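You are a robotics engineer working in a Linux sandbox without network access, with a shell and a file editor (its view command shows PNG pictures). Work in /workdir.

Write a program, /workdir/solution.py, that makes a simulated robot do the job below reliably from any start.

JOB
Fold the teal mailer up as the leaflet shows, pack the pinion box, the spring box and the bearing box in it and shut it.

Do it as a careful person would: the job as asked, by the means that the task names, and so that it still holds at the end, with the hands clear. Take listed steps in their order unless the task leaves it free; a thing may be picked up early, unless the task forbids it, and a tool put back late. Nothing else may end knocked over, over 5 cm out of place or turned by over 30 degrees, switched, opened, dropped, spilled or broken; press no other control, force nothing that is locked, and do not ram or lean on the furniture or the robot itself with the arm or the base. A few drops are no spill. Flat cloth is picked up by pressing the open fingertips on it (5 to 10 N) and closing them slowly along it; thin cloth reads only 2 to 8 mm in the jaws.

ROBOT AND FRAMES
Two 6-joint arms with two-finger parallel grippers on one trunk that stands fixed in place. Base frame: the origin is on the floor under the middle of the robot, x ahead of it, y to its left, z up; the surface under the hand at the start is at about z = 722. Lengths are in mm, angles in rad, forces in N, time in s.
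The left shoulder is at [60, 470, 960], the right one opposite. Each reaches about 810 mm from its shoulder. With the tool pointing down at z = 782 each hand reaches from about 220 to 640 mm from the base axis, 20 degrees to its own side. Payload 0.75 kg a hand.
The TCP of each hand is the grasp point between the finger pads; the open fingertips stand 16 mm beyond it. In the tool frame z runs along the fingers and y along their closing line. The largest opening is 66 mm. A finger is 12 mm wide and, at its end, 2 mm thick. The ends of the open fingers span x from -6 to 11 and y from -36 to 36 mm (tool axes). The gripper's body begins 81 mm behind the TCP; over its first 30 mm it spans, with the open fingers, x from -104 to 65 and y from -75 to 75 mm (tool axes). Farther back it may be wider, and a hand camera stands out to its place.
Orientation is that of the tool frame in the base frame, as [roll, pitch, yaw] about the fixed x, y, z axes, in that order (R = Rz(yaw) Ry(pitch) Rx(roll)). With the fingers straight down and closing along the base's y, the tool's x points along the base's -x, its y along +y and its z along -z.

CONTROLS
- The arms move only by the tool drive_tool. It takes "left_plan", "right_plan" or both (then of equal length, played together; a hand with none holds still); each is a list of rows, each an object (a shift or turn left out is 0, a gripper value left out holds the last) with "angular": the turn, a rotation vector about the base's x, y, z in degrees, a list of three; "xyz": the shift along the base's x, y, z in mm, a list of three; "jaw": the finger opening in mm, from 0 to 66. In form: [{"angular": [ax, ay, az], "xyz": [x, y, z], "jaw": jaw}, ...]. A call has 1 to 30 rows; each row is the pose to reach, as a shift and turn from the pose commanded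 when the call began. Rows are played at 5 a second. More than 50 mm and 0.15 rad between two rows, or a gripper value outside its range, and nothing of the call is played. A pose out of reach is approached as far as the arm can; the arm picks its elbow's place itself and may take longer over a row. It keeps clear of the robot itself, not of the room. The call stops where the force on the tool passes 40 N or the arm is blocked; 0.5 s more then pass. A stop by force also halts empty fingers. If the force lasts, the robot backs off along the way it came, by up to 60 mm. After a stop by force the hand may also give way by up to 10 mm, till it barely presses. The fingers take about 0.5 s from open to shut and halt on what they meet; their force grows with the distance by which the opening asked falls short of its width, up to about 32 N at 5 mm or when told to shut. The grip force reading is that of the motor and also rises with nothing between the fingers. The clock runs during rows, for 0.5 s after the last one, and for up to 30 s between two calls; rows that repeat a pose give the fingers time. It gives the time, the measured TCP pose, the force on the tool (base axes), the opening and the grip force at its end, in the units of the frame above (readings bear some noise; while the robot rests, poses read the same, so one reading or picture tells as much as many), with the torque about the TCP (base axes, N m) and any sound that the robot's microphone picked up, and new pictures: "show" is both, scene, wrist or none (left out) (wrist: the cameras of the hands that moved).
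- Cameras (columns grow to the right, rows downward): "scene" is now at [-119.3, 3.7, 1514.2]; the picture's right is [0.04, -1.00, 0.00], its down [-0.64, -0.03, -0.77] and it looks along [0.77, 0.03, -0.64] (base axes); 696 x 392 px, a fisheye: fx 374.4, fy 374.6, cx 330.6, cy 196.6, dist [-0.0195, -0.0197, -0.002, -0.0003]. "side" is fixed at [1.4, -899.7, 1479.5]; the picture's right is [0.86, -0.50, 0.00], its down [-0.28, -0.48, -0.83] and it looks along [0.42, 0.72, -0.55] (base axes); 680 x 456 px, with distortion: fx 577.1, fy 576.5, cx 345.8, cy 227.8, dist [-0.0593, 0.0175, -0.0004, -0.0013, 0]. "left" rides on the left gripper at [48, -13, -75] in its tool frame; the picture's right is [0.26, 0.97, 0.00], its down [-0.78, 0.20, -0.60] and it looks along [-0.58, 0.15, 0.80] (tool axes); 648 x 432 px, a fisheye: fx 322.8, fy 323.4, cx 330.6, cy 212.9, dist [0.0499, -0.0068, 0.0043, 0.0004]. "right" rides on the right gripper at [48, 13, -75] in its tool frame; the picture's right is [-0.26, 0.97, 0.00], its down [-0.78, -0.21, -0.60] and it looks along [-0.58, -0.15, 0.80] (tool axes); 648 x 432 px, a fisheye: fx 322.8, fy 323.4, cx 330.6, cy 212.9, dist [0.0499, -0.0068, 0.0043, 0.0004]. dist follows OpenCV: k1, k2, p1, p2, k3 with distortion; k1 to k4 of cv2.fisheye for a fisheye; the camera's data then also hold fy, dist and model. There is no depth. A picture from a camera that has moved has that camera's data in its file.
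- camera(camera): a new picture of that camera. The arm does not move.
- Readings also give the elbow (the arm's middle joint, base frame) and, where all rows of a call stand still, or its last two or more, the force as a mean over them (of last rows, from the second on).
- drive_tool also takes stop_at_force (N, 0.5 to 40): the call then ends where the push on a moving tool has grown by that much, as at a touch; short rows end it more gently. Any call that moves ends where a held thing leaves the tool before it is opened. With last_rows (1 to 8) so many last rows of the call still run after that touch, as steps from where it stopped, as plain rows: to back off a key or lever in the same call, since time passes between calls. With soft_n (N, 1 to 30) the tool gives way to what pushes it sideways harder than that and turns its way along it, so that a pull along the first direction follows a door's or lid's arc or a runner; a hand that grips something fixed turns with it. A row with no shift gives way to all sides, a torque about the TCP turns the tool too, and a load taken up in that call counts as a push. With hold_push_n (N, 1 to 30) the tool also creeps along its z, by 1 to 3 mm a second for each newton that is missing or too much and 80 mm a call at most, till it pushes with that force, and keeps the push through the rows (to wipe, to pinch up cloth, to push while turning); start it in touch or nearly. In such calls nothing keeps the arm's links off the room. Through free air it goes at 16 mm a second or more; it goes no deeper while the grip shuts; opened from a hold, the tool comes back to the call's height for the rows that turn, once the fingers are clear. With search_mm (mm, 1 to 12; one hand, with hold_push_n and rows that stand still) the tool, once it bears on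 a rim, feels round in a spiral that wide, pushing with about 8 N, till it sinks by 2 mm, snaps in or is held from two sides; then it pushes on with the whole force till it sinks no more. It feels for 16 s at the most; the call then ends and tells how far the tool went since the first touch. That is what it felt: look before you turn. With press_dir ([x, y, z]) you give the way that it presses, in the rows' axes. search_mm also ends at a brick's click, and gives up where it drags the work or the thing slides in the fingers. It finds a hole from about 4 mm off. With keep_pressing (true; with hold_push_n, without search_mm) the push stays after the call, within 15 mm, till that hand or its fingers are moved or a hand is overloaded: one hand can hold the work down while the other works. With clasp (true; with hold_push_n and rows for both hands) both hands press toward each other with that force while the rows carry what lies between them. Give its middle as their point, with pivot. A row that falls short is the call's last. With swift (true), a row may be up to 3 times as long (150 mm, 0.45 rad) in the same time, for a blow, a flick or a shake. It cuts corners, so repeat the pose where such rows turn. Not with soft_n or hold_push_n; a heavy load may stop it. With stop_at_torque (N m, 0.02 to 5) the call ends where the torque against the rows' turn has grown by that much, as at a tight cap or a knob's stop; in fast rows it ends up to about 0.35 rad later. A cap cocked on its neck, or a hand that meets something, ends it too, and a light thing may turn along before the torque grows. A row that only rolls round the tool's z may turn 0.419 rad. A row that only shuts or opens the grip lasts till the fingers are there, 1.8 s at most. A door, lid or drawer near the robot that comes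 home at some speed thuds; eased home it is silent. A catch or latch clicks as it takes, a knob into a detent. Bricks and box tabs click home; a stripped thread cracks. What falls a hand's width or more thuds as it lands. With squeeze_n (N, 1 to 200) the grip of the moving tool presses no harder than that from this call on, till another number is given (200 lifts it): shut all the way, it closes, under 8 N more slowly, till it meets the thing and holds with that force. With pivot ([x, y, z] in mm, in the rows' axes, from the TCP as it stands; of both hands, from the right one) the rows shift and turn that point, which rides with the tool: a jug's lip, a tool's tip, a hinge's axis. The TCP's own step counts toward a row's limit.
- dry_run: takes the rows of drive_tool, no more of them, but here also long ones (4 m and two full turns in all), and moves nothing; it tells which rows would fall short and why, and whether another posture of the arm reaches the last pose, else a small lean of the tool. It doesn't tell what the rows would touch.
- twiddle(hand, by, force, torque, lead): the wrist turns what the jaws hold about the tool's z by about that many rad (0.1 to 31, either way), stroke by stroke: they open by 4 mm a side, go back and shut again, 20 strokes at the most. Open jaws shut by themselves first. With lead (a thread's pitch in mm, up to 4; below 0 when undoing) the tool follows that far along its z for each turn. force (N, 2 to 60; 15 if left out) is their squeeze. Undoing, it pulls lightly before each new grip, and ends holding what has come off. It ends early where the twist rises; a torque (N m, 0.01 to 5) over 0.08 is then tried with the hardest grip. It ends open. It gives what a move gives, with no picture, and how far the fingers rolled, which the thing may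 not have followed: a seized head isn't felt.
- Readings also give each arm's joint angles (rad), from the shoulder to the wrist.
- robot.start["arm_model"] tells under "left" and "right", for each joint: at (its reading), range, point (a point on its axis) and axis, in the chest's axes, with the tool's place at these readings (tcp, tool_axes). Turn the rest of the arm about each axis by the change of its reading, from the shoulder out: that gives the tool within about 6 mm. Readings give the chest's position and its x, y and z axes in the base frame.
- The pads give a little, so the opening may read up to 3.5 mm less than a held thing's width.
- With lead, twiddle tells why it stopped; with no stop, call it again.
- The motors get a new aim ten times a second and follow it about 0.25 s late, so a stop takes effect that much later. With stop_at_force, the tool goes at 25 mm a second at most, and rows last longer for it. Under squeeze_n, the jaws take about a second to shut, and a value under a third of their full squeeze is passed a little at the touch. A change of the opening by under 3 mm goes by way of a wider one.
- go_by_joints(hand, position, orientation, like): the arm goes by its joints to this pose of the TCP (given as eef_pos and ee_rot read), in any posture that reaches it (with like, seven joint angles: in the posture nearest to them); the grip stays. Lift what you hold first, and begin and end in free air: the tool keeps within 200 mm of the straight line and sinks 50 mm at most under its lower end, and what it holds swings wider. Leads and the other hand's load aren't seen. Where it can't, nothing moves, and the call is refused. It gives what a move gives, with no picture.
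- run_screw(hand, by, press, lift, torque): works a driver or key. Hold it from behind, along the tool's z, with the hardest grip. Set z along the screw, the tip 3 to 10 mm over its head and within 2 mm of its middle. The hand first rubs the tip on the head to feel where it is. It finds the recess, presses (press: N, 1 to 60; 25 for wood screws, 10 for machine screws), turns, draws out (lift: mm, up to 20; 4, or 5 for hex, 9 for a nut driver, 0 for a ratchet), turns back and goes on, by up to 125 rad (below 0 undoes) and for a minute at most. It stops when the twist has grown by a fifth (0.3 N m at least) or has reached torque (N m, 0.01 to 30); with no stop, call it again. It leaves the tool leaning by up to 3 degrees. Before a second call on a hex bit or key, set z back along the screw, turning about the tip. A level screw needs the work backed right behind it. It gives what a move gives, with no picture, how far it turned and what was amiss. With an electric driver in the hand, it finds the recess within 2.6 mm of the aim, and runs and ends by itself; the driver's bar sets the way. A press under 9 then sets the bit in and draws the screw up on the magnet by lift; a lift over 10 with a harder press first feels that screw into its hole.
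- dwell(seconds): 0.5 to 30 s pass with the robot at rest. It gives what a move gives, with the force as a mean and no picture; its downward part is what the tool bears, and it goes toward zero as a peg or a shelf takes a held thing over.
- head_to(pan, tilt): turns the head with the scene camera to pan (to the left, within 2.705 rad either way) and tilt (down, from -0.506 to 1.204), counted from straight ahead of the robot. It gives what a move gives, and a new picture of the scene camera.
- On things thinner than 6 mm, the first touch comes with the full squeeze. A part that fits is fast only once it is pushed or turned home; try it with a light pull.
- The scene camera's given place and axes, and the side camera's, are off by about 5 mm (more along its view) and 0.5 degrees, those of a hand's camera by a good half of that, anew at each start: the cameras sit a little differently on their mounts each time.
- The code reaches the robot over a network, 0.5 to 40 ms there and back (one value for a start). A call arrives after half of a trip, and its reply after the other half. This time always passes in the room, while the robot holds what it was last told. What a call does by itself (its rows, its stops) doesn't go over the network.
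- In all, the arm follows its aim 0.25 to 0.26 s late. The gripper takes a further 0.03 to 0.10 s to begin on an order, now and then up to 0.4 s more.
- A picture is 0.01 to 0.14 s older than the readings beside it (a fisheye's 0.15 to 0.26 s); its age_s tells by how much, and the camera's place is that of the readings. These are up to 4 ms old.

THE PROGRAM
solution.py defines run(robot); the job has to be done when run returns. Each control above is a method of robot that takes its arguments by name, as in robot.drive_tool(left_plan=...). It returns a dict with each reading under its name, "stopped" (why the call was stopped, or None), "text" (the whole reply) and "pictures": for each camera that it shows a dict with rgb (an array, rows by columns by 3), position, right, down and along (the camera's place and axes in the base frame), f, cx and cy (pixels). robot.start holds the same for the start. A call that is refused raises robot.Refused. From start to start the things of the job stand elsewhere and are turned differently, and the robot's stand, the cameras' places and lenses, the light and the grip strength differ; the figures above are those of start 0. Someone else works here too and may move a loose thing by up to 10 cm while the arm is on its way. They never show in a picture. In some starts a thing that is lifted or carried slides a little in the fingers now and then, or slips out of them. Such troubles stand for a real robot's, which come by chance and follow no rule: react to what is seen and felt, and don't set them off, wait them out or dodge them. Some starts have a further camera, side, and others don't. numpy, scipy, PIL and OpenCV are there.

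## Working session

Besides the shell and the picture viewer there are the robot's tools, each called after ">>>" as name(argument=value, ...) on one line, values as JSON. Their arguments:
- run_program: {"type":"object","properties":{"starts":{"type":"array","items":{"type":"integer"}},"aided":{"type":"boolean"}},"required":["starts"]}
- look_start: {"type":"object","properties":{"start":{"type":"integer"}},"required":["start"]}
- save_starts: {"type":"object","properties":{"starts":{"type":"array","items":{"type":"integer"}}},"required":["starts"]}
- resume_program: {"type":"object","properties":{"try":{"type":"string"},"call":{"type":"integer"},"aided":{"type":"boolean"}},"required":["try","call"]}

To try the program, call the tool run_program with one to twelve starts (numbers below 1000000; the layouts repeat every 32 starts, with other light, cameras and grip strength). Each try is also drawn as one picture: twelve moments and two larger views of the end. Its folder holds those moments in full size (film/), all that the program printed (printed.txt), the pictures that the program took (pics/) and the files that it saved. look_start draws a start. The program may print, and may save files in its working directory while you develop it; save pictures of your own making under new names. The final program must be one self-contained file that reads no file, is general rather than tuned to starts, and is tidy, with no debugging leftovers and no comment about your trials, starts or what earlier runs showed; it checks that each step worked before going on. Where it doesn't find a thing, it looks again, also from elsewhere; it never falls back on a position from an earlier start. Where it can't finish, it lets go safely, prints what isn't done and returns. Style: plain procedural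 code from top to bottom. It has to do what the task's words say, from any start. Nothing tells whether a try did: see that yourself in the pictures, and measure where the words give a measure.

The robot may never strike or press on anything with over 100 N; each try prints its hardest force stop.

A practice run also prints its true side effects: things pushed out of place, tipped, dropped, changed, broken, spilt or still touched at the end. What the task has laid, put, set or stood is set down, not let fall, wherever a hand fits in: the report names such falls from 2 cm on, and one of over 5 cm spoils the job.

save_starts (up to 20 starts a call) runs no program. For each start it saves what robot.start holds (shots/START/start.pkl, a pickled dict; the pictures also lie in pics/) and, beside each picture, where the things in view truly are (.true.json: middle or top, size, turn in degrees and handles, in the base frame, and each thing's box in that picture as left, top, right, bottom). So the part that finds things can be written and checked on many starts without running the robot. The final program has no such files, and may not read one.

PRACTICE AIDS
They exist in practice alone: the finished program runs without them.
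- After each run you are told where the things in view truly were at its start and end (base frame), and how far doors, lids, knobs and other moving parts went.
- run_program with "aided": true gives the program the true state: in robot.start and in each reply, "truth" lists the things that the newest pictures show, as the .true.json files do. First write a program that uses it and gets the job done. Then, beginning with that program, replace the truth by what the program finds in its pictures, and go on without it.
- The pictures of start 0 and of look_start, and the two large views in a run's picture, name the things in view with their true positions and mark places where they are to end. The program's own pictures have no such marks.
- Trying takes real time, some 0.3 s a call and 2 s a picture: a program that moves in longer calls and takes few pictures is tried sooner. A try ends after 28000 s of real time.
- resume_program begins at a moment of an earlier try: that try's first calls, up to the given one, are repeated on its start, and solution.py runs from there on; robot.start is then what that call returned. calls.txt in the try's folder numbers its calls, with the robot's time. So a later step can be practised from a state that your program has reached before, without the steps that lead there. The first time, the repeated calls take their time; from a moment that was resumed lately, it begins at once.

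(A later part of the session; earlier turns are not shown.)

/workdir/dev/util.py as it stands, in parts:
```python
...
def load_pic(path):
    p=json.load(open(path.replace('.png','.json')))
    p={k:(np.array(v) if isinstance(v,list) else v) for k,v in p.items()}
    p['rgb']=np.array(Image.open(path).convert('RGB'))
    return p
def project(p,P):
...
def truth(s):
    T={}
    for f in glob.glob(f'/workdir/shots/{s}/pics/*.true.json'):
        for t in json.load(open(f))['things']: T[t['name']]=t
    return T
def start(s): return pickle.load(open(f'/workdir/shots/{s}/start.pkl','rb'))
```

```bash
cd /workdir/runs/003_start0; ls -R . | head -60; cat calls.txt; cut -c1-400 printed.txt | head -230
```

```text
.:
calls.txt
film
film.png
pics
printed.txt
solution.py

./film:
00_0s.png
01_0s.png
02_1s.png
03_1s.png
04_4s.png
05_4s.png
06_6s.png
07_6s.png
08_10s.png
09_10s.png
10_14s.png
11_14s.png

./pics:
000_left.json
000_left.png
000_right.json
000_right.png
000_scene.json
000_scene.png
000_side.json
000_side.png
001_scene.json
001_scene.png
003_left.json
003_left.png
003_scene.json
003_scene.png
004_left.json
004_left.png
004_scene.json
004_scene.png
005_left.json
005_left.png
005_scene.json
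005_scene.png
006_side.json
006_side.png
009_left.json
009_left.png
1 1.2 s head_to
2 2.6 s drive_tool
3 4.3 s drive_tool
4 5.6 s drive_tool
5 9.6 s drive_tool
6 9.6 s camera
7 10.5 s drive_tool
8 12.0 s drive_tool
9 14.2 s drive_tool
10 14.2 s dry_run
/workdir/runs/003_start0 ['.link', 'solution.py', 'printed.txt', 'pics'] True
['Refused', 'start']
['stopped', 'text', 'clock', 'left_eef_pos', 'left_ee_rot', 'left_ft_force', 'left_ft_torque', 'left_gripper_width', 'left_grasp_force', 'left_joint angles', 'left_elbow', 'right_eef_pos', 'right_ee_rot', 'right_ft_force', 'right_ft_torque', 'right_gripper_width', 'right_grasp_force', 'right_joint angles', 'right_elbow', 'chest position', 'chest axes', 'head pan, tilt', 'truth', 'pictures', 'arm_m
clock: 1.2
left_eef_pos: [333.3, 120.1, 1007.7]
left_ee_rot: [3.122, -0.012, 3.14]
left_ft_force: [1.9, -1.8, 1.2]
left_ft_torque: [0.01, 0.13, -0.02]
left_gripper_width: 66.0
left_grasp_force: 0.1
left_joint angles: [0.909, 0.314, 0.0, 1.321, -0.002, 1.529, 0.906]
left_elbow: [151.9, 352.0, 1227.0]
right_eef_pos: [326.2, -133.4, 983.8]
right_ee_rot: [-3.124, -0.012, -3.138]
right_ft_force: [0.6, 0.5, 1.2]
right_ft_torque: [-0.02, 0.11, 0.06]
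right_gripper_width: 66.0
right_grasp_force: 0.0
right_joint angles: [0.902, 0.271, 0.0, 1.466, 0.0, 1.426, 0.899]
right_elbow: [144.9, -362.0, 1232.9]
chest position: [-0.0, 0.0, 960.0]
chest axes: [[1.0, 0.0, 0.0], [0.0, 1.0, 0.0], [0.0, 0.0, 1.0]]
head pan, tilt: [0.201, 0.949]
clock: 2.6
left_eef_pos: [333.3, 120.1, 1007.7]
left_ee_rot: [3.122, -0.012, 3.14]
left_ft_force: [1.0, -2.0, -0.8]
left_ft_torque: [0.04, 0.09, -0.02]
left_gripper_width: 66.0
left_grasp_force: 0.1
left_joint angles: [0.909, 0.314, 0.0, 1.321, -0.002, 1.529, 0.906]
left_elbow: [151.9, 352.0, 1227.0]
right_eef_pos: [325.9, -209.8, 982.0]
right_ee_rot: [-3.126, -0.016, 3.142]
right_ft_force: [6.9, 7.4, 1.6]
right_ft_torque: [0.01, 0.08, -0.1]
right_gripper_width: 66.0
right_grasp_force: 0.1
right_joint angles: [0.775, 0.087, 0.0, 1.726, 0.0, 1.353, 0.773]
right_elbow: [120.9, -410.0, 1254.1]
right joints allow a turn about the tool's z of: [2.269, -3.84]
chest position: [-0.0, 0.0, 960.0]
chest axes: [[1.0, 0.0, 0.0], [0.0, 1.0, 0.0], [0.0, 0.0, 1.0]]
head pan, tilt: [0.201, 0.949]
dict_keys(['stopped', 'text', 'clock', 'left_eef_pos', 'left_ee_rot', 'left_ft_force', 'left_ft_torque', 'left_gripper_width', 'left_grasp_force', 'left_joint angles', 'left_elbow', 'right_eef_pos', 'right_ee_rot', 'right_ft_force', 'right_ft_torque', 'right_gripper_width', 'right_grasp_force', 'right_joint angles', 'right_elbow', "right joints allow a turn about the tool's z of", 'chest position'
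clock: 4.3
left_eef_pos: [389.1, 119.0, 891.9]
left_ee_rot: [3.129, -0.005, 3.138]
left_ft_force: [-0.5, -1.2, 1.9]
left_ft_torque: [0.03, 0.08, 0.14]
left_gripper_width: 66.0
left_grasp_force: 0.1
left_joint angles: [0.819, 0.518, 0.0, 1.389, -0.003, 1.246, 0.815]
left_elbow: [197.2, 323.9, 1191.1]
right_eef_pos: [325.6, -210.2, 981.6]
right_ee_rot: [-3.124, -0.016, -3.14]
right_ft_force: [7.6, 7.6, 0.8]
right_ft_torque: [-0.01, 0.08, -0.12]
right_gripper_width: 66.0
right_grasp_force: 0.1
right_joint angles: [0.775, 0.086, 0.0, 1.728, 0.0, 1.351, 0.773]
right_elbow: [120.9, -410.0, 1254.1]
left joints allow a turn about the tool's z of: [3.84, -2.094]
chest position: [-0.0, 0.0, 960.0]
chest axes: [[1.0, 0.0, 0.0], [0.0, 1.0, 0.0], [0.0, 0.0, 1.0]]
head pan, tilt: [0.201, 0.949]
clock: 5.6
left_eef_pos: [390.2, 118.0, 814.8]
left_ee_rot: [3.135, -0.005, 3.137]
left_ft_force: [1.8, -1.9, 3.8]
left_ft_torque: [0.03, 0.08, -0.04]
left_gripper_width: 0.0
left_grasp_force: 23.1
left_joint angles: [0.819, 0.634, 0.0, 1.468, 0.0, 1.049, 0.812]
left_elbow: [214.0, 305.1, 1166.1]
right_eef_pos: [325.5, -210.2, 981.7]
right_ee_rot: [-3.124, -0.016, -3.14]
right_ft_force: [6.7, 7.4, 0.5]
right_ft_torque: [-0.02, 0.1, -0.08]
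right_gripper_width: 66.0
right_grasp_force: 0.0
right_joint angles: [0.775, 0.086, 0.0, 1.728, 0.0, 1.351, 0.773]
right_elbow: [120.9, -410.0, 1254.1]
left joints allow a turn about the tool's z of: [3.84, -2.269]
chest position: [-0.0, 0.0, 960.0]
chest axes: [[1.0, 0.0, 0.0], [0.0, 1.0, 0.0], [0.0, 0.0, 1.0]]
head pan, tilt: [0.201, 0.949]
clock: 9.6
left_eef_pos: [388.6, 119.4, 740.6]
left_ee_rot: [3.131, -0.009, 3.135]
left_ft_force: [-2.0, 3.1, 1.4]
left_ft_torque: [0.03, 0.03, 0.0]
left_gripper_width: 0.0
left_grasp_force: 23.0
left_joint angles: [0.819, 0.777, 0.0, 1.487, 0.0, 0.89, 0.812]
left_elbow: [233.1, 285.0, 1132.0]
right_eef_pos: [325.2, -210.6, 981.8]
right_ee_rot: [-3.124, -0.016, 3.142]
right_ft_force: [-0.7, -1.5, -1.4]
right_ft_torque: [0.1, -0.02, 0.02]
right_gripper_width: 66.0
right_grasp_force: 0.0
right_joint angles: [0.775, 0.084, 0.0, 1.73, 0.0, 1.351, 0.773]
right_elbow: [121.0, -410.9, 1254.1]
left joints allow a turn about the tool's z of: [3.84, -2.269]
chest position: [-0.0, 0.0, 960.0]
chest axes: [[1.0, 0.0, 0.0], [0.0, 1.0, 0.0], [0.0, 0.0, 1.0]]
head pan, tilt: [0.201, 0.949]
stopped in row 9 (left hand): the force on the tool changed by as much as was asked; the commanded pose now lies on the row's line, as far along as the tool got
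taken
clock: 10.5
left_eef_pos: [389.9, 118.3, 740.4]
left_ee_rot: [3.136, -0.004, 3.135]
left_ft_force: [2.5, -3.7, -0.2]
left_mean force: [3.51, -3.49, -0.53]
left_ft_torque: [0.05, 0.08, -0.03]
left_gripper_width: 0.0
left_grasp_force: 22.9
left_joint angles: [0.819, 0.777, 0.0, 1.489, -0.002, 0.883, 0.812]
left_elbow: [233.1, 285.0, 1132.0]
right_eef_pos: [325.2, -210.6, 981.8]
right_ee_rot: [-3.124, -0.016, 3.142]
right_ft_force: [-0.7, -1.1, -0.7]
right_mean force: [-0.54, -0.65, -0.84]
right_ft_torque: [0.1, 0.0, 0.02]
right_gripper_width: 66.0
right_grasp_force: 0.0
right_joint angles: [0.775, 0.084, 0.0, 1.73, 0.0, 1.351, 0.773]
right_elbow: [121.0, -410.9, 1254.1]
left joints allow a turn about the tool's z of: [3.84, -2.269]
chest position: [-0.0, 0.0, 960.0]
chest axes: [[1.0, 0.0, 0.0], [0.0, 1.0, 0.0], [0.0, 0.0, 1.0]]
head pan, tilt: [0.201, 0.949]
clock: 12.0
left_eef_pos: [387.9, 121.5, 830.5]
left_ee_rot: [3.119, -0.017, 3.136]
left_ft_force: [0.6, 1.2, -4.7]
left_ft_torque: [-0.07, -0.04, -0.03]
left_gripper_width: 0.0
left_grasp_force: 23.3
left_joint angles: [0.817, 0.607, 0.0, 1.457, -0.002, 1.107, 0.812]
left_elbow: [211.0, 310.1, 1172.0]
right_eef_pos: [325.3, -210.6, 981.8]
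right_ee_rot: [-3.124, -0.016, 3.142]
right_ft_force: [-0.4, -1.3, 0.0]
right_ft_torque: [0.11, 0.01, -0.01]
right_gripper_width: 66.0
right_grasp_force: 0.1
right_joint angles: [0.775, 0.084, 0.0, 1.73, 0.0, 1.351, 0.773]
right_elbow: [121.0, -410.9, 1254.1]
left joints allow a turn about the tool's z of: [3.84, -2.094]
chest position: [-0.0, 0.0, 960.0]
chest axes: [[1.0, 0.0, 0.0], [0.0, 1.0, 0.0], [0.0, 0.0, 1.0]]
head pan, tilt: [0.201, 0.949]
clock: 14.2
left_eef_pos: [474.3, 117.2, 917.1]
left_ee_rot: [3.117, 0.965, 3.117]
left_ft_force: [4.8, -4.8, -0.7]
left_ft_torque: [-0.04, 0.07, -0.1]
left_gripper_width: 65.9
left_grasp_force: 0.1
left_joint angles: [0.955, 0.461, 0.0, 1.717, -1.285, 0.778, 1.845]
left_elbow: [168.0, 316.9, 1202.1]
right_eef_pos: [325.3, -210.6, 981.8]
right_ee_rot: [-3.124, -0.016, 3.142]
right_ft_force: [-1.1, -1.0, -0.5]
right_ft_torque: [0.07, -0.05, 0.01]
right_gripper_width: 66.0
right_grasp_force: 0.1
right_joint angles: [0.775, 0.084, 0.0, 1.73, 0.0, 1.351, 0.773]
right_elbow: [121.0, -410.9, 1254.1]
left joints allow a turn about the tool's z of: [4.887, -1.222]
chest position: [-0.0, 0.0, 960.0]
chest axes: [[1.0, 0.0, 0.0], [0.0, 1.0, 0.0], [0.0, 0.0, 1.0]]
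head pan, tilt: [0.201, 0.949]
{'stopped': None, 'text': 'left hand would fall short: row 1 (row 1: joint 2 at its end (1 is at the shoulder); short by 32.0 mm and 0.506 rad; no clear posture reaches the last pose from here)', 'left hand would fall short': 'row 1 (row 1: joint 2 at its end (1 is at the shoulder); short by 32.0 mm and 0.506 rad; no clear posture reaches the last pose from here)', 'truth': [{'name': 'teal mailer'
[{'name': 'teal mailer', 'centre': [404.0, 142.0, 723.0], 'size': [166.0, 103.0, 3.0], 'yaw': -82.0, 'tilt': 0, 'foot_top_z': [722.0, 725.0]}, {'name': 'pinion box', 'centre': [366.0, -192.0, 734.0], 'size': [62.0, 44.0, 16.0], 'yaw': -84.0, 'tilt': 0, 'foot_top_z': [726.0, 742.0]}, {'name': 'teal mailer inside', 'top': [408.0, 143.0, 725.0], 'size': [122.0, 76.0], 'yaw': -82.0}, {'name': 'spring 
[{'name': 'teal mailer', 'centre': [404.0, 142.0, 723.0], 'size': [166.0, 103.0, 3.0], 'yaw': -82.0, 'tilt': 0, 'foot_top_z': [722.0, 725.0]}, {'name': 'pinion box', 'centre': [366.0, -192.0, 734.0], 'size': [62.0, 44.0, 16.0], 'yaw': -84.0, 'tilt': 0, 'foot_top_z': [726.0, 742.0]}, {'name': 'teal mailer inside', 'top': [408.0, 143.0, 725.0], 'size': [122.0, 76.0], 'yaw': -82.0}, {'name': 'spring 
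```

View /workdir/runs/003_start0/film.png

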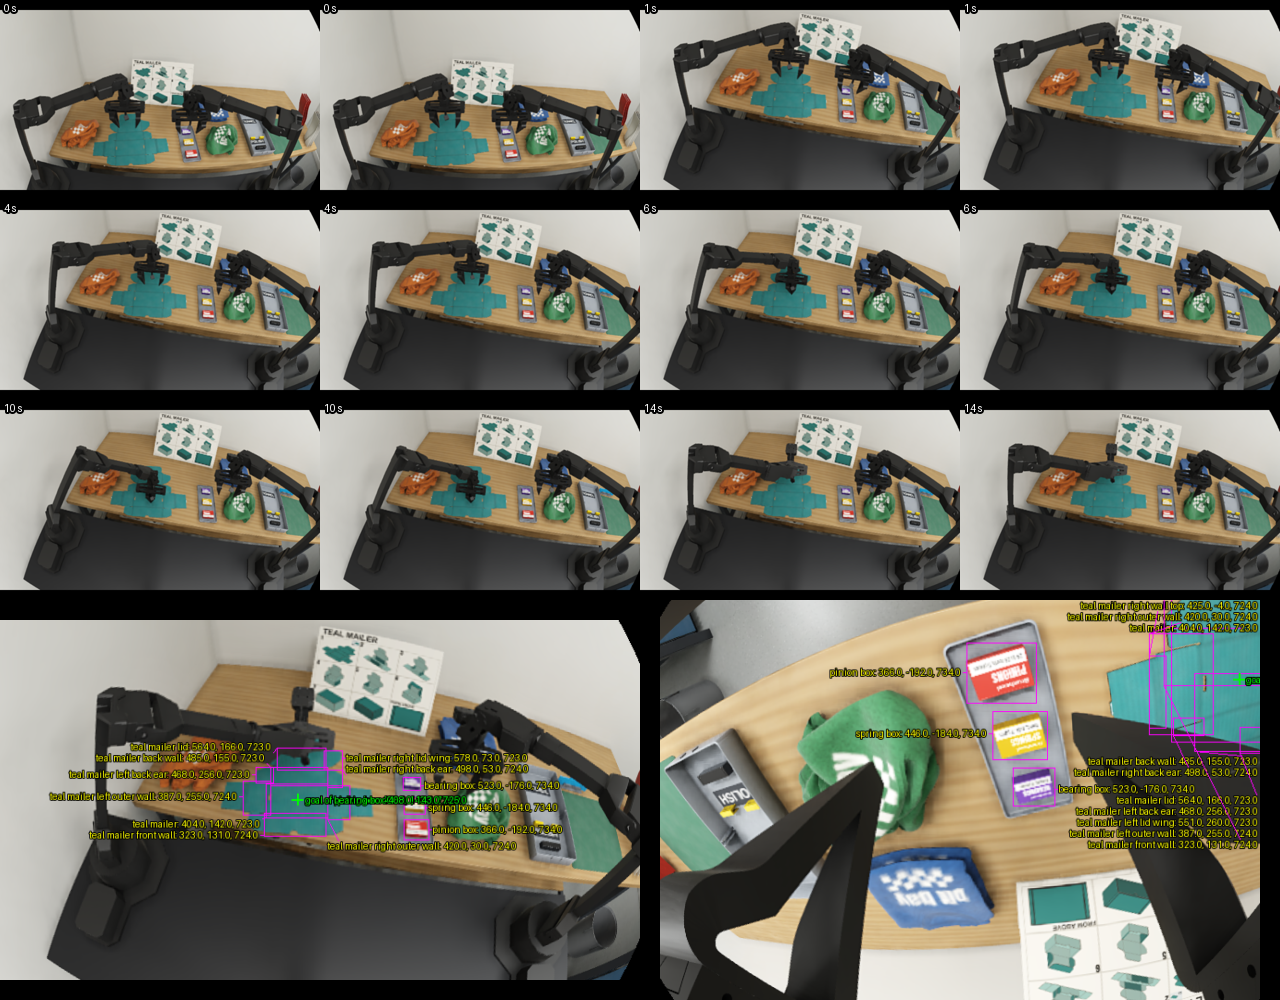

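```bash
cd /workdir; cat > dev/mont.py <<'E'
import sys
from PIL import Image, ImageDraw
def mont(files,out,cols=3,scale=1.0,crop=None):
    ims=[Image.open(f).convert('RGB') for f in files]
    if crop: ims=[i.crop(crop) for i in ims]
    ims=[i.resize((int(i.width*scale),int(i.height*scale)),Image.LANCZOS) for i in ims]
    w=max(i.width for i in ims);h=max(i.height for i in ims)
    cols=min(cols,len(ims)); rows=(len(ims)+cols-1)//cols
    W=Image.new('RGB',(w*cols,h*rows))
    for k,i in enumerate(ims):
        ImageDraw.Draw(i).text((3,3),files[k].split('/')[-1],fill=(255,255,0))
        W.paste(i,(w*(k%cols),h*(k//cols)))
    W.save(out)
if __name__=='__main__':
    a=sys.argv[1:]; cols=int(a[0]); scale=float(a[1]); crop=None; a=a[2:]
    if ',' in a[0]: crop=tuple(int(v) for v in a[0].split(',')); a=a[1:]
    mont(a,'/tmp/m.png',cols,scale,crop)
E
cd runs/003_start0/pics; python3 /workdir/dev/mont.py 3 1 003_left.png 004_left.png 005_left.png 006_side.png 009_left.png 005_scene.png
```

```text
(no output)
```

View /tmp/m.png

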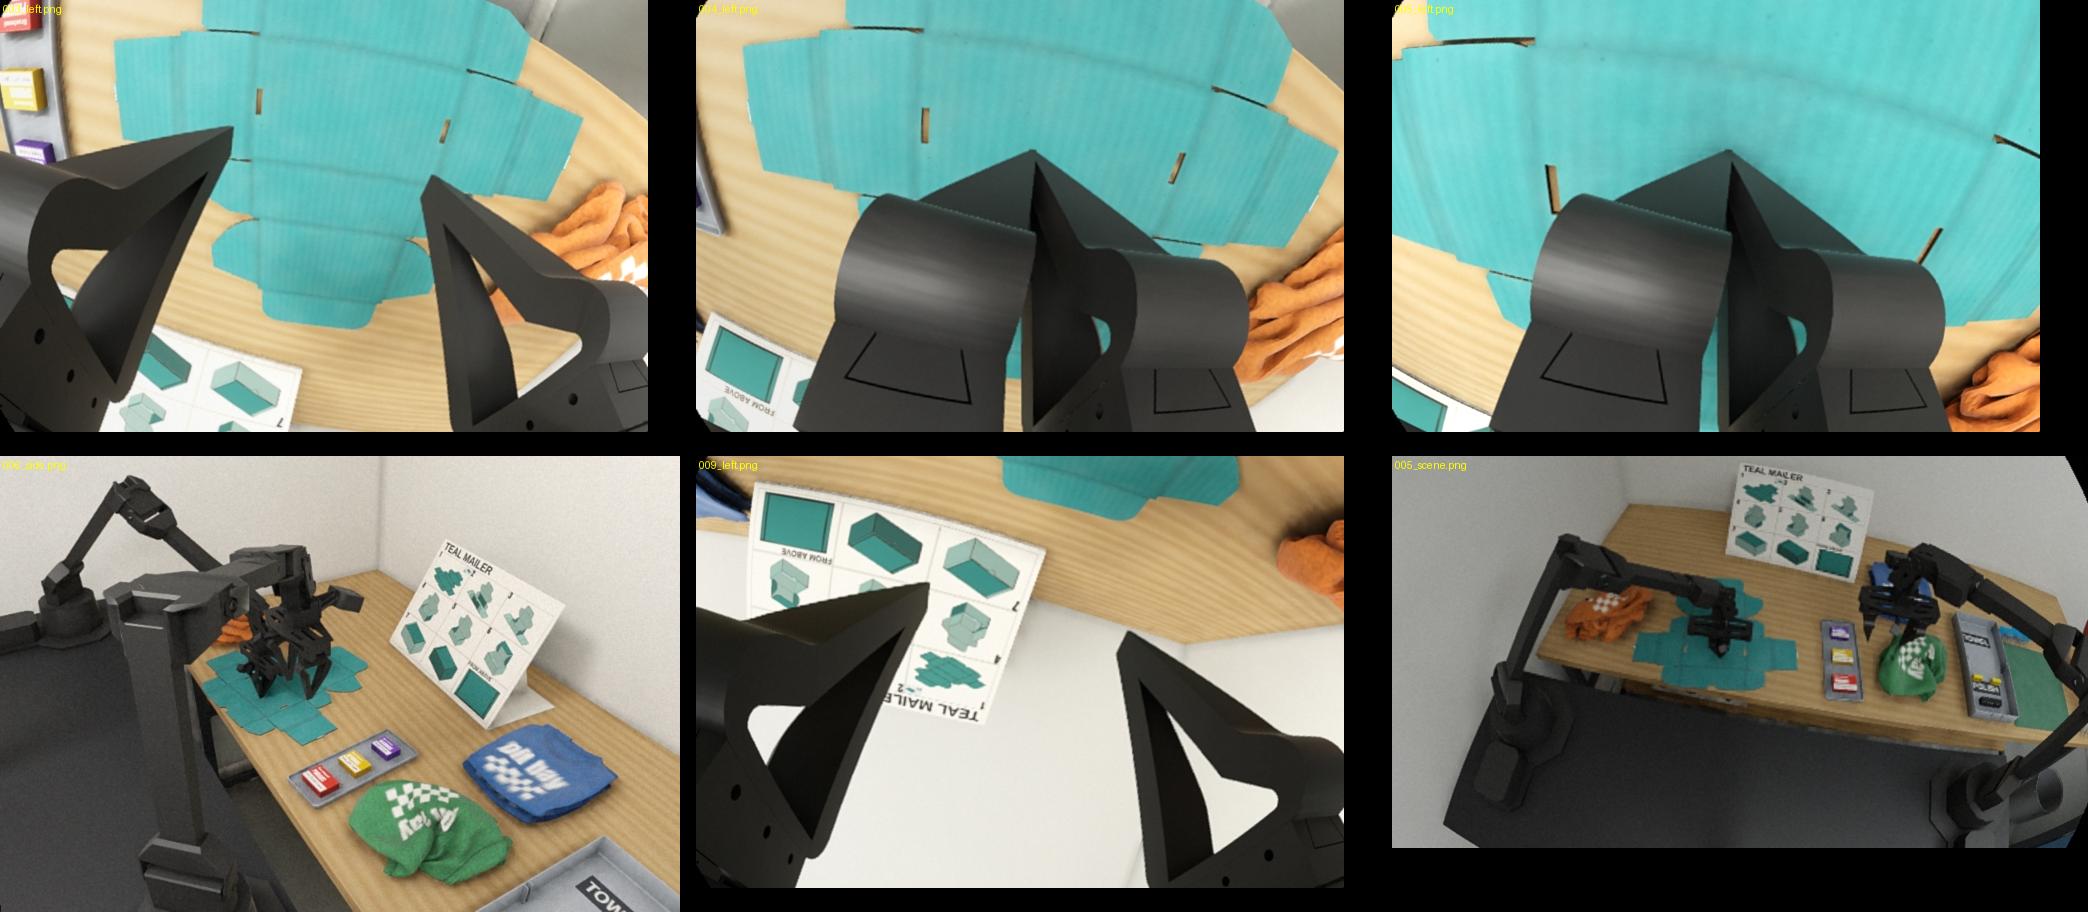

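```bash
cd /workdir; pip list 2>/dev/null | head -40; cat > /tmp/s.py <<'E'
import sys; sys.path.insert(0,'/workdir/dev')
from util import *
def mortho(p,T,z=725,s=2.5):
    m=T['teal mailer']; 
    # yaw from pivots
    a=np.radians(m['yaw']+90); R=np.array([[np.cos(a),-np.sin(a),0],[np.sin(a),np.cos(a),0],[0,0,1]]); c=np.array(m['centre']); c[2]=0
    xs=np.arange(290,-140,-1/s); ys=np.arange(235,-235,-1/s)
    X,Y=np.meshgrid(xs,ys,indexing='ij')
    uv=project(p,np.stack([X,Y,np.full_like(X,z)],-1)@R.T+c).astype(np.float32)
    im=cv2.remap(p['rgb'],uv[...,0],uv[...,1],cv2.INTER_CUBIC)
    for x in range(-100,300,50): cv2.line(im,(0,int((290-x)*s)),(20,int((290-x)*s)),(255,0,0),1); cv2.putText(im,str(x),(22,int((290-x)*s)),0,0.4,(255,0,0))
    for y in range(-200,201,50): cv2.line(im,(int((235-y)*s),0),(int((235-y)*s),20),(255,0,0),1); cv2.putText(im,str(y),(int((235-y)*s),30),0,0.4,(255,0,0))
    return im
a=mortho(start(1)['pictures']['side'],truth(1),s=2.1)
b=mortho(load_pic('runs/003_start0/pics/003_left.png'),truth(0),s=2.1)
Image.fromarray(np.hstack([a,b])).save('/tmp/a.png')
E
python3 /tmp/s.py
```

```text
(no output)
```

View /tmp/a.png

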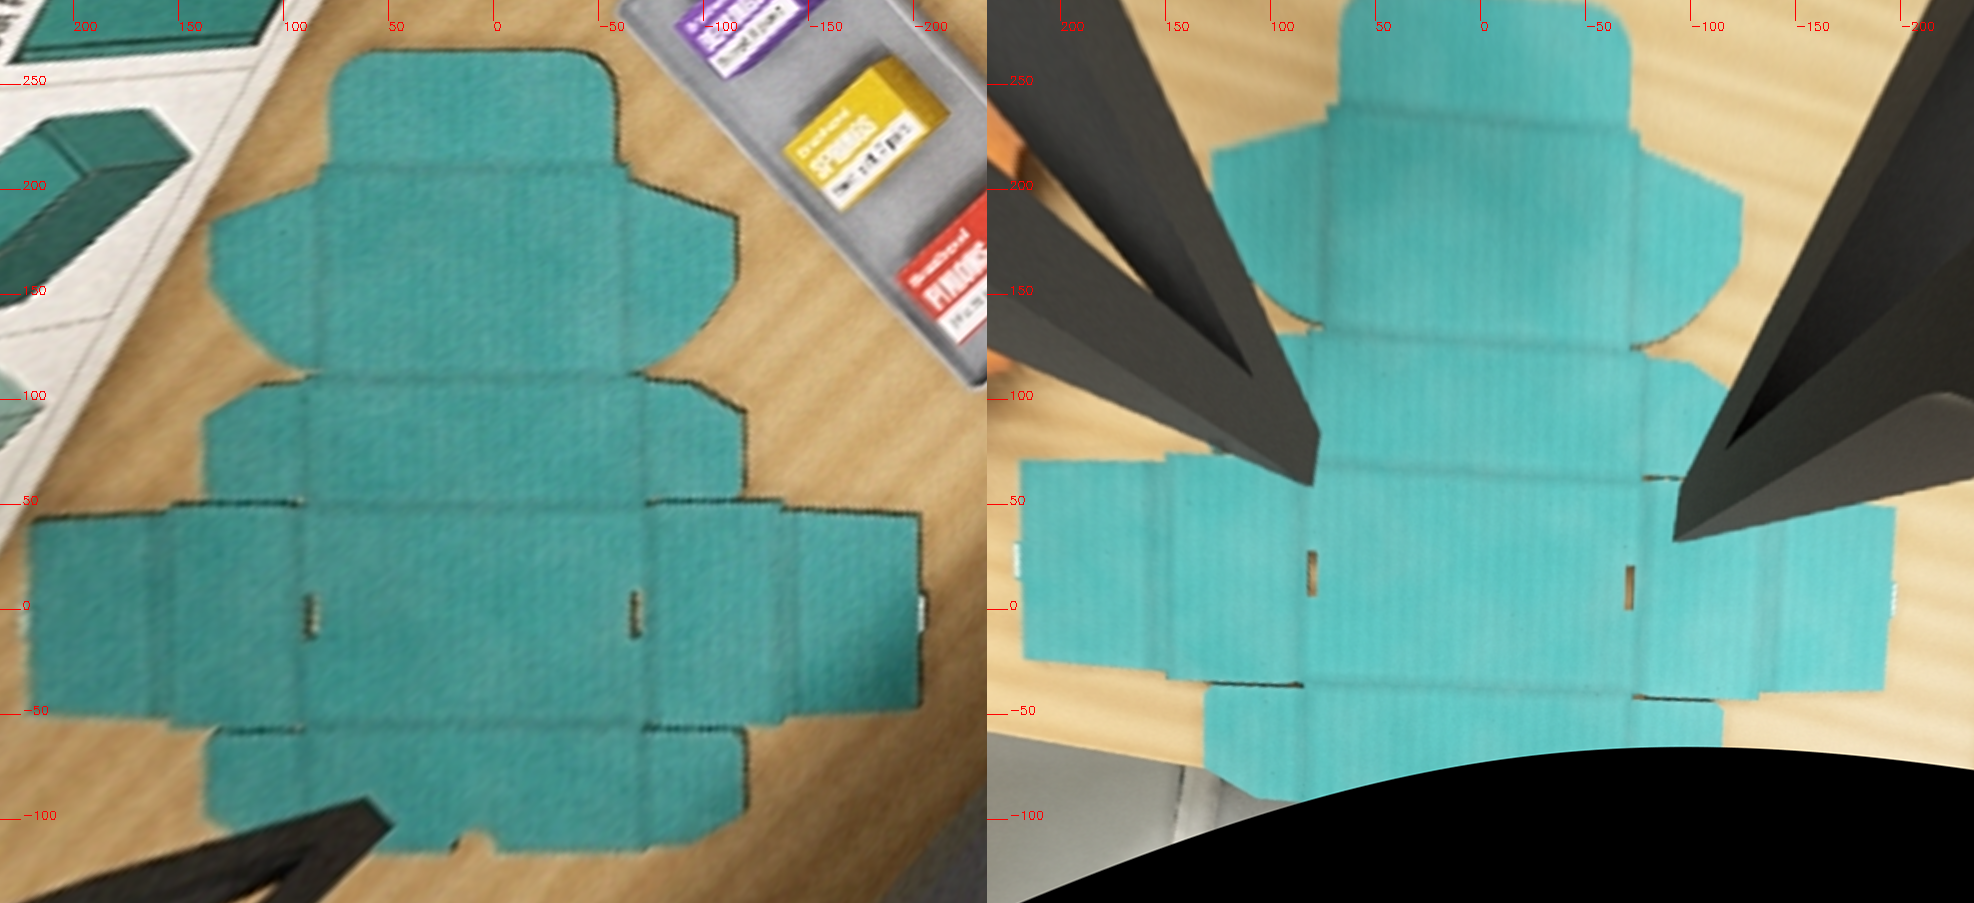

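```bash
cd /workdir; cat > dev/kin.py <<'E'
import numpy as np
from scipy.spatial.transform import Rotation as Rot
SH={'left':np.array([60.,470,960]),'right':np.array([60.,-470,960])}
LO=np.array([-3.054,-1.815,0.035,-3.054,-1.832,-3.054]); HI=np.array([3.054,1.2217,3.106,3.054,2.199,3.054])
def rx(a): c,s=np.cos(a),np.sin(a); return np.array([[1,0,0],[0,c,-s],[0,s,c]])
def ry(a): c,s=np.cos(a),np.sin(a); return np.array([[c,0,s],[0,1,0],[-s,0,c]])
def rz(a): c,s=np.cos(a),np.sin(a); return np.array([[c,-s,0],[s,c,0],[0,0,1]])
TOOL=np.array([[0,0,1],[0,1,0],[-1,0,0.]])
L3=199.7
def signs(h): return np.array([-1,1,1,-1,1,-1.]) if h=='left' else np.ones(6)
def chain(h,q):
    q=np.asarray(q)*signs(h)
    R1=rz(q[0]);R2=R1@ry(q[1]);E=SH[h]+R2@[60,0,300]
    R3=R2@ry(q[2]-np.pi/2); R4=R3@rx(q[3]); W=E+R3@[300,0,0]
    R5=R4@ry(q[4]); R6=R5@rx(q[5]); P=W+R6@[L3,0,0]
    ax=np.array([R1[:,2],R1[:,1],R1[:,1],R3[:,0],R4[:,1],R5[:,0]])*signs(h)[:,None]
    pt=np.array([SH[h],SH[h],E,W,W,W])
    return P,R6@TOOL,ax,pt
def fk(h,q): return chain(h,q)[:2]
def ik(h,P,R,like=None):
    W=P-L3*R[:,2]-SH[h]
    q1=np.arctan2(W[1],W[0]); r=np.hypot(W[0],W[1]); d=np.hypot(r,W[2]); a=np.hypot(60,300); b=300
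    if d>a+b-0.5: return None
    al=np.arccos((a*a+d*d-b*b)/(2*a*d)); be=np.arccos((a*a+b*b-d*d)/(2*a*b))
    up=np.arctan2(r,W[2])-al; q2=up-np.arctan2(60,300)
    q3=up+(np.pi-be)-q2
    M=(rz(q1)@ry(q2+q3-np.pi/2)).T@R@TOOL.T
    q5=np.arccos(np.clip(M[0,0],-1,1)); q4=np.arctan2(M[1,0],-M[2,0]); q6=np.arctan2(M[0,1],M[0,2])
    wrap=lambda x:(x+np.pi)%(2*np.pi)-np.pi
    c=[np.array([q1,q2,q3,q4,q5,q6])*signs(h),np.array([q1,q2,q3,wrap(q4+np.pi),-q5,wrap(q6+np.pi)])*signs(h)]
    if like is None: return c[0]
    return min(c,key=lambda q:np.abs(q-like).sum())
def q6(r,h): return np.delete(np.array(r[h+'_joint angles']),2)
def meas(r,h): return np.array(r[h+'_eef_pos']),Rot.from_euler('xyz',r[h+'_ee_rot']).as_matrix()
def rv(R): return Rot.from_matrix(R).as_rotvec()
def ex(w): return Rot.from_rotvec(w).as_matrix()
E
cat > /tmp/s.py <<'E'
import sys; sys.path.insert(0,'/workdir/dev')
from util import *; from kin import *
for s in range(6):
  d=start(s)
  for h in ('left','right'):
    q=np.delete(d['arm_model'][h]['at'],2); P,R=fk(h,q); Pm,Rm=meas(d,h)
    print(h,np.round(P-Pm,1),np.round(rv(R@Rm.T),3),np.round(ik(h,Pm,Rm)-q,3), np.round(np.delete(np.array(d['arm_model'][h]['axis']),2,0)-chain(h,q)[2],2).any())
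    p=d['pictures'][h]; print('   cam',np.round((p['position']-Pm)@Rm,1),np.round(np.array([p['right'],p['down'],p['along']])@Rm,3).ravel(),p['f'],p['cx'],p['cy'],p['rgb'].shape)
  p=d['pictures']['scene']; print('   ',p['f'],p['cx'],p['cy'],p['rgb'].shape,p['model'])
E
python3 /tmp/s.py
```

```text
left [ 0.2 -0.2  0. ] [-0.     0.001 -0.001] [ 0.    -0.001  0.002 -0.001 -0.002  0.002] False
   cam [ 47.9 -12.5 -74.8] [ 0.255  0.967 -0.001 -0.776  0.204 -0.597 -0.577  0.152  0.803] 322.8 330.6 212.9 (432, 648, 3)
right [0.2 0.4 0.1] [0.    0.001 0.002] [ 0.    -0.002  0.003 -0.001 -0.002  0.003] False
   cam [ 47.5  12.7 -75.1] [-0.256  0.967 -0.001 -0.776 -0.206 -0.596 -0.577 -0.152  0.803] 322.8 330.6 212.9 (432, 648, 3)
    374.4 330.6 196.6 (392, 696, 3) fisheye
left [ 0.3  0.1 -0. ] [ 0.001  0.001 -0.001] [ 0.001 -0.002  0.002 -0.    -0.002  0.002] False
   cam [ 48.3 -12.9 -74.6] [ 0.255  0.967  0.    -0.776  0.205 -0.596 -0.576  0.152  0.803] 322.8 330.6 212.9 (432, 648, 3)
right [ 0.1  0.3 -0.1] [0.    0.001 0.001] [ 0.    -0.002  0.002 -0.001 -0.001  0.001] False
   cam [ 49.2  12.4 -75. ] [-0.257  0.966  0.001 -0.776 -0.205 -0.597 -0.576 -0.154  0.803] 322.8 330.6 212.9 (432, 648, 3)
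    374.4 330.6 196.6 (392, 696, 3) fisheye
left [ 0.2 -0.2 -0.2] [-0.  0.  0.] [ 0.    -0.001  0.002 -0.    -0.    -0.   ] False
   cam [ 48.4 -12.8 -74.4] [ 0.257  0.966  0.001 -0.774  0.206 -0.598 -0.578  0.153  0.801] 322.8 330.6 212.9 (432, 648, 3)
right [ 0.3  0.5 -0.3] [-0.001  0.001  0.001] [-0.    -0.003  0.004 -0.    -0.002  0.001] False
   cam [ 48.8  13.1 -74.8] [-0.256  0.967  0.001 -0.775 -0.204 -0.598 -0.578 -0.153  0.802] 322.8 330.6 212.9 (432, 648, 3)
    374.4 330.6 196.6 (392, 696, 3) fisheye
left [ 0.1 -0.1 -0.1] [-0.001  0.002 -0.001] [ 0.001 -0.001  0.001 -0.002 -0.     0.002] False
   cam [ 48.  -12.4 -74.7] [ 0.258  0.966  0.002 -0.775  0.208 -0.596 -0.576  0.152  0.803] 322.8 330.6 212.9 (432, 648, 3)
right [0.5 0.3 0. ] [-0.     0.002  0.001] [ 0.001 -0.003  0.004 -0.001 -0.003  0.001] False
   cam [ 47.1  12.4 -75.1] [-0.253  0.967  0.001 -0.777 -0.203 -0.596 -0.577 -0.152  0.803] 322.8 330.6 212.9 (432, 648, 3)
    374.4 330.6 196.6 (392, 696, 3) fisheye
left [ 0.2 -0.3 -0.2] [-0.     0.001 -0.001] [ 0.    -0.001  0.001 -0.001 -0.     0.001] False
   cam [ 48.  -12.3 -74.4] [ 0.256  0.967  0.    -0.776  0.206 -0.596 -0.576  0.152  0.803] 322.8 330.6 212.9 (432, 648, 3)
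right [ 0.3  0.6 -0.1] [0.001 0.001 0.   ] [ 0.    -0.002  0.003 -0.001 -0.     0.   ] False
   cam [ 47.6  13.5 -75. ] [-0.257  0.966  0.001 -0.776 -0.206 -0.596 -0.576 -0.154  0.803] 322.8 330.6 212.9 (432, 648, 3)
    374.4 330.6 196.6 (392, 696, 3) fisheye
left [ 0.4 -0.1 -0.1] [ 0.     0.001 -0.001] [ 0.001 -0.002  0.002 -0.001 -0.001  0.002] False
   cam [ 48.7 -12.8 -74.5] [ 0.256  0.967  0.    -0.775  0.205 -0.597 -0.577  0.153  0.802] 322.8 330.6 212.9 (432, 648, 3)
right [ 0.3  0.6 -0.1] [-0.     0.001  0.001] [-0.    -0.003  0.004 -0.    -0.001  0.001] False
   cam [ 49.   13.4 -75. ] [-0.256  0.967 -0.001 -0.775 -0.205 -0.598 -0.578 -0.152  0.802] 322.8 330.6 212.9 (432, 648, 3)
    374.4 330.6 196.6 (392, 696, 3) fisheye
```

```bash
cd /workdir; cat > dev/lib.py <<'E'
import numpy as np, pickle
from kin import *
D=np.radians
def orient(az,tilt,spin=0): return rz(D(az))@ry(-D(tilt))@np.diag([-1.,1,-1])@rz(D(spin))
class Bot:
    def __init__(s,robot):
        s.robot=robot; s.r=robot.start; s.cmd={h:meas(s.r,h) for h in SH}; s.log=[]
    def rows(s,h,way,step,astep):
        P0,R0=s.cmd[h]; P,R=P0,R0; out=[]
        for w in way:
            P1=P if w[0] is None else np.array(w[0],float); R1=R if w[1] is None else w[1]; j=w[2] if len(w)>2 else None
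            v=rv(R1@R.T); n=max(1,int(np.ceil(max(np.linalg.norm(P1-P)/step,np.linalg.norm(v)/astep))))
            for i in range(1,n+1): out.append((P+(P1-P)*i/n,ex(v*i/n)@R,j))
            P,R=P1,R1
        return out
    def go(s,left=None,right=None,step=25,astep=0.12,show='none',**kw):
        pl={h:s.rows(h,w,step,astep) for h,w in (('left',left),('right',right)) if w}
        n=max(len(p) for p in pl.values())
        for p in pl.values(): p+= [p[-1]]*(n-len(p))
        for a in range(0,n,30):
            args={}
            for h,p in pl.items():
                P0,R0=s.cmd[h]; L=[]
                for P,R,j in p[a:a+30]:
                    row={'xyz':[float(v) for v in P-P0],'angular':[float(v) for v in np.degrees(rv(R@R0.T))]}
                    if j is not None: row['jaw']=float(j)
                    L.append(row)
                args[h+'_plan']=L
            s.r=r=s.robot.drive_tool(show=show if a+30>=n else 'none',**args,**kw)
            for h,p in pl.items():
                s.cmd[h]=meas(r,h) if r['stopped'] else p[a:a+30][-1][:2]
            s.log.append(({h:s.cmd[h] for h in SH},{k:v for k,v in r.items() if k!='pictures'},list(r.get('pictures',{}))))
            if r['stopped']: print('STOP',r['stopped']); break
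            for k in r:
                if 'short' in k or 'sound' in k: print('NOTE',k,r[k])
        return r
    def settle(s,h,P,R=None,tol=1.5,n=4,gain=1.0):
        for i in range(n):
            Pm,Rm=meas(s.r,h); e=np.array(P)-Pm
            if np.linalg.norm(e)<tol: break
            s.go(**{h:[(s.cmd[h][0]+gain*e,None)]})
        return s.r
    def pic(s,c):
        s.r2=s.robot.camera(camera=c); return s.r2['pictures'][c]
    def save(s): pickle.dump(s.log,open('log.pkl','wb'))
def angles(r):
    return {t['name'].replace('teal mailer ',''):t['now'] for t in r.get('truth',[]) if 'now' in t and abs(t['now'])>0.9}
def mailer(r):
    for t in r['truth']:
        if t['name']=='teal mailer':
            c=np.array(t['centre']); c[2]=722; return c,rz(D(t['yaw']+90))
E
cat > /tmp/s.py <<'E'
import sys; sys.path.insert(0,'/workdir/dev')
from lib import *
rng=np.random.default_rng(0)
out={}
for h in SH:
    L=[]
    while len(L)<26:
        P=np.array([rng.uniform(280,440),rng.uniform(0,260) if h=='left' else rng.uniform(-80,120),rng.uniform(790,900)])
        a0=np.degrees(np.arctan2(*(P-SH[h])[[1,0]]))
        tilt=rng.uniform(0,45); az=a0+rng.uniform(-40,40); spin=rng.uniform(-100,100)
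        R=orient(az,tilt,spin); q=ik(h,P,R)
        if q is None or (q<LO+0.15).any() or (q>HI-0.15).any() or q[4]<0.35: continue
        cam=P+R@[48,0,-75]; al=R@[-0.58,0,0.8]; t=(724-cam[2])/al[2]; g=cam+t*al
        if t<0 or np.hypot(g[0]-400,g[1]-133)>170: continue
        L.append([round(v) for v in (*P,az,tilt,spin)])
    L.sort(key=lambda v:v[5]+v[3]); L=L[::2]+L[1::2][::-1]
    out[h]=L
open('/workdir/dev/calposes.py','w').write('POSES='+repr(out))
E
python3 /tmp/s.py
cat > solution.py <<'E'
import sys; sys.path.insert(0,'/workdir/dev')
from lib import *
from calposes import POSES
def run(robot):
    b=Bot(robot)
    b.go(right=[([300,-300,960],orient(30,0))])
    for h in ('left','right'):
        for v in POSES[h]:
            b.go(**{h:[(v[:3],orient(*v[3:])),(None,None)]},step=40,astep=0.14,show='wrist')
        b.go(**{h:[([300,380 if h=='left' else -300,960],orient(0,0))]},step=40)
    b.save()
E
```

```text
(no output)
```

>>> run_program(starts=[7,27], aided=true)

```text
start 7: the program ran to its end; ended at 120 s after 55 calls; force stops 0; side effects: none; picture: runs/004_start7/film.png
truly, at the start (base frame, mm): teal mailer middle [361.0, 133.0, 723.0], turned -87.0 degrees; pinion box middle [329.0, -163.0, 734.0], turned -90.0 degrees; teal mailer inside top [365.0, 134.0, 725.0], turned -87.0 degrees; spring box middle [409.0, -164.0, 734.0], turned -90.0 degrees; bearing box middle [487.0, -165.0, 734.0], turned -90.0 degrees; order tray middle [409.0, -164.0, 728.0], turned -90.0 degrees; teal mailer right inner wall middle [372.0, -47.0, 723.0], turned to -0.0 degrees (shut 90.0, open 0.0); green club t-shirt middle [417.0, -344.0, 748.0], its own corners (two of the hem, then the upper outer ends) [[523.0, -395.0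, 724.0], [429.0, -300.0, 724.0], [426.0, -331.0, 728.0], [461.0, -433.0, 723.0]], the middle of its top edge [351.0, -328.0, 726.0], 22% lying open; teal mailer right wall top middle [370.0, -14.0, 723.0], turned to -0.0 degrees (shut 90.0, open 0.0); teal mailer right outer wall middle [368.0, 20.0, 723.0], turned to -0.0 degrees (shut 90.0, open 0.0); teal mailer front wall middle [280.0, 129.0, 723.0], turned to 0.0 degrees (shut 90.0, open 0.0); teal mailer right back ear middle [448.0, 36.0, 723.0], turned to 0.0 degrees (shut 90.0, open 0.0); teal mailer right front ear middle [287.0, 27.0, 723.0], turned to -0.0 degrees (shut 90.0, open 0.0); teal mailer left front ear middle [275.0, 231.0, 723.0], turned to -0.0 degrees (shut 90.0, open 0.0); teal mailer back wall middle [443.0, 138.0, 723.0], turned to -0.0 degrees (shut 90.0, open 0.0); teal mailer left outer wall middle [355.0, 247.0, 723.0], turned to -0.0 degrees (shut 90.0, open 0.0)
truly, at the end (base frame, mm): teal mailer middle [361.0, 133.0, 723.0], turned -87.0 degrees; pinion box middle [329.0, -163.0, 734.0], turned -90.0 degrees; teal mailer inside top [365.0, 134.0, 725.0], turned -87.0 degrees; spring box middle [409.0, -164.0, 734.0], turned -90.0 degrees; bearing box middle [487.0, -165.0, 734.0], turned -90.0 degrees; green club t-shirt middle [417.0, -344.0, 748.0], its own corners (two of the hem, then the upper outer ends) [[523.0, -395.0, 724.0], [429.0, -300.0, 724.0], [426.0, -331.0, 728.0], [461.0, -433.0, 723.0]], the middle of its top edge [351.0, -328.0, 726.0], 22% lying open; teal mailer left inner wall middle [351.0, 314.0, 723.0], turned to -0.0 degrees (shut 90.0, open 0.0); teal mailer left wall top middle [353.0, 281.0, 723.0], turned to -0.0 degrees (shut 90.0, open 0.0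); orange club t-shirt middle [413.0, 513.0, 748.0], its own corners (two of the hem, then the upper outer ends) [[307.0, 565.0, 724.0], [401.0, 470.0, 724.0], [404.0, 501.0, 728.0], [369.0, 602.0, 723.0]], the middle of its top edge [479.0, 498.0, 726.0], 22% lying open; teal mailer left outer wall middle [355.0, 247.0, 723.0], turned to -0.0 degrees (shut 90.0, open 0.0); teal mailer left front ear middle [275.0, 231.0, 723.0], turned to -0.0 degrees (shut 90.0, open 0.0); order tray middle [409.0, -164.0, 728.0], turned -90.0 degrees; teal mailer left back ear middle [436.0, 240.0, 723.0], turned to 0.0 degrees (shut 90.0, open 0.0); teal mailer front wall middle [280.0, 129.0, 723.0], turned to 0.0 degrees (shut 90.0, open 0.0); teal mailer right inner wall middle [372.0, -47.0, 723.0], turned to -0.0 degrees (shut 90.0, open 0.0); teal mailer left lid wing middle [518.0, 237.0, 723.0], turned to 0.0 degrees (shut 90.0, open 0.0)
truly, parts that move: teal mailer right inner wall turns from 90 (shut) to 0 (open) degrees: -0 at the start, -0 to -0 on the way, -0 at the end; teal mailer right wall top turns from 90 (shut) to 0 (open) degrees: -0 at the start, -0 to -0 on the way, -0 at the end; teal mailer right outer wall turns from 90 (shut) to 0 (open) degrees: -0 at the start, -0 to -0 on the way, -0 at the end; teal mailer front wall turns from 90 (shut) to 0 (open) degrees: 0 at the start, 0 to 0 on the way, 0 at the end; teal mailer right back ear turns from 90 (shut) to 0 (open) degrees: 0 at the start, 0 to 0 on the way, 0 at the end; teal mailer right front ear turns from 90 (shut) to 0 (open) degrees: -0 at the start, -0 to -0 on the way, -0 at the end; teal mailer left front ear turns from 90 (shut) to 0 (open) degrees: -0 at the start, -0 to -0 on the way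, -0 at the end; teal mailer back wall turns from 90 (shut) to 0 (open) degrees: -0 at the start, -0 to -0 on the way, -0 at the end

start 27: the program ran to its end; ended at 122 s after 55 calls; force stops 0; side effects: none; picture: runs/004_start27/film.png
truly, at the start (base frame, mm): teal mailer middle [334.0, 100.0, 723.0], turned -87.0 degrees; pinion box middle [317.0, -187.0, 734.0], turned -76.0 degrees; teal mailer inside top [338.0, 100.0, 725.0], turned -87.0 degrees; spring box middle [395.0, -168.0, 734.0], turned -76.0 degrees; bearing box middle [471.0, -149.0, 734.0], turned -76.0 degrees; teal mailer right inner wall middle [343.0, -81.0, 723.0], turned to -0.0 degrees (shut 90.0, open 0.0); teal mailer left outer wall middle [328.0, 214.0, 723.0], turned to -0.0 degrees (shut 90.0, open 0.0); order tray middle [395.0, -168.0, 728.0], turned -76.0 degrees; teal mailer front wall middle [252.0, 96.0, 723.0], turned to 0.0 degrees (shut 90.0, open 0.0); teal mailer left front ear middle [248.0, 198.0, 723.0], turned to -0.0 degrees (shut 90.0, open 0.0); teal mailer right wall top middle [342.0, -48.0, 723.0], turned to -0.0 degrees (shut 90.0, open 0.0); teal mailer back wall middle [416.0, 104.0, 723.0], turned to -0.0 degrees (shut 90.0, open 0.0); teal mailer left wall top middle [326.0, 248.0, 723.0], turned to -0.0 degrees (shut 90.0, open 0.0); teal mailer left back ear middle [409.0, 206.0, 723.0], turned to 0.0 degrees (shut 90.0, open 0.0); teal mailer right outer wall middle [340.0, -14.0, 723.0], turned to -0.0 degrees (shut 90.0, open 0.0); teal mailer left inner wall middle [324.0, 280.0, 723.0], turned to -0.0 degrees (shut 90.0, open 0.0)
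truly, at the end (base frame, mm): teal mailer middle [334.0, 100.0, 723.0], turned -87.0 degrees; pinion box middle [317.0, -187.0, 734.0], turned -76.0 degrees; teal mailer inside top [338.0, 100.0, 725.0], turned -87.0 degrees; spring box middle [395.0, -168.0, 734.0], turned -76.0 degrees; bearing box middle [471.0, -149.0, 734.0], turned -76.0 degrees; orange club t-shirt middle [362.0, 463.0, 748.0], its own corners (two of the hem, then the upper outer ends) [[256.0, 515.0, 724.0], [351.0, 420.0, 724.0], [354.0, 451.0, 728.0], [319.0, 552.0, 723.0]], the middle of its top edge [429.0, 448.0, 726.0], 22% lying open; green club t-shirt middle [367.0, -393.0, 748.0], its own corners (two of the hem, then the upper outer ends) [[474.0, -445.0, 724.0], [379.0, -350.0, 724.0], [376.0, -381.0, 728.0], [411.0, -482.0, 723.0]], the middle of its top edge [301.0, -378.0, 726.0], 22% lying open; teal mailer left inner wall middle [324.0, 280.0, 723.0], turned to -0.0 degrees (shut 90.0, open 0.0); teal mailer left wall top middle [326.0, 248.0, 723.0], turned to -0.0 degrees (shut 90.0, open 0.0); order tray middle [395.0, -168.0, 728.0], turned -76.0 degrees; teal mailer left outer wall middle [328.0, 214.0, 723.0], turned to -0.0 degrees (shut 90.0, open 0.0); teal mailer left front ear middle [248.0, 198.0, 723.0], turned to -0.0 degrees (shut 90.0, open 0.0); teal mailer left back ear middle [409.0, 206.0, 723.0], turned to 0.0 degrees (shut 90.0, open 0.0); teal mailer right inner wall middle [343.0, -81.0, 723.0], turned to -0.0 degrees (shut 90.0, open 0.0); teal mailer right wall top middle [342.0, -48.0, 723.0], turned to -0.0 degrees (shut 90.0, open 0.0); teal mailer left lid wing middle [491.0, 203.0, 723.0], turned to 0.0 degrees (shut 90.0, open 0.0)
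truly, parts that move: teal mailer right inner wall turns from 90 (shut) to 0 (open) degrees: -0 at the start, -0 to -0 on the way, -0 at the end; teal mailer left outer wall turns from 90 (shut) to 0 (open) degrees: -0 at the start, -0 to -0 on the way, -0 at the end; teal mailer front wall turns from 90 (shut) to 0 (open) degrees: 0 at the start, 0 to 0 on the way, 0 at the end; teal mailer left front ear turns from 90 (shut) to 0 (open) degrees: -0 at the start, -0 to -0 on the way, -0 at the end; teal mailer right wall top turns from 90 (shut) to 0 (open) degrees: -0 at the start, -0 to -0 on the way, -0 at the end; teal mailer back wall turns from 90 (shut) to 0 (open) degrees: -0 at the start, -0 to -0 on the way, -0 at the end; teal mailer left wall top turns from 90 (shut) to 0 (open) degrees: -0 at the start, -0 to -0 on the way, -0 at the end; teal mailer left back ear turns from 90 (shut) to 0 (open) degrees: 0 at the start, 0 to 0 on the way, 0 at the end
```

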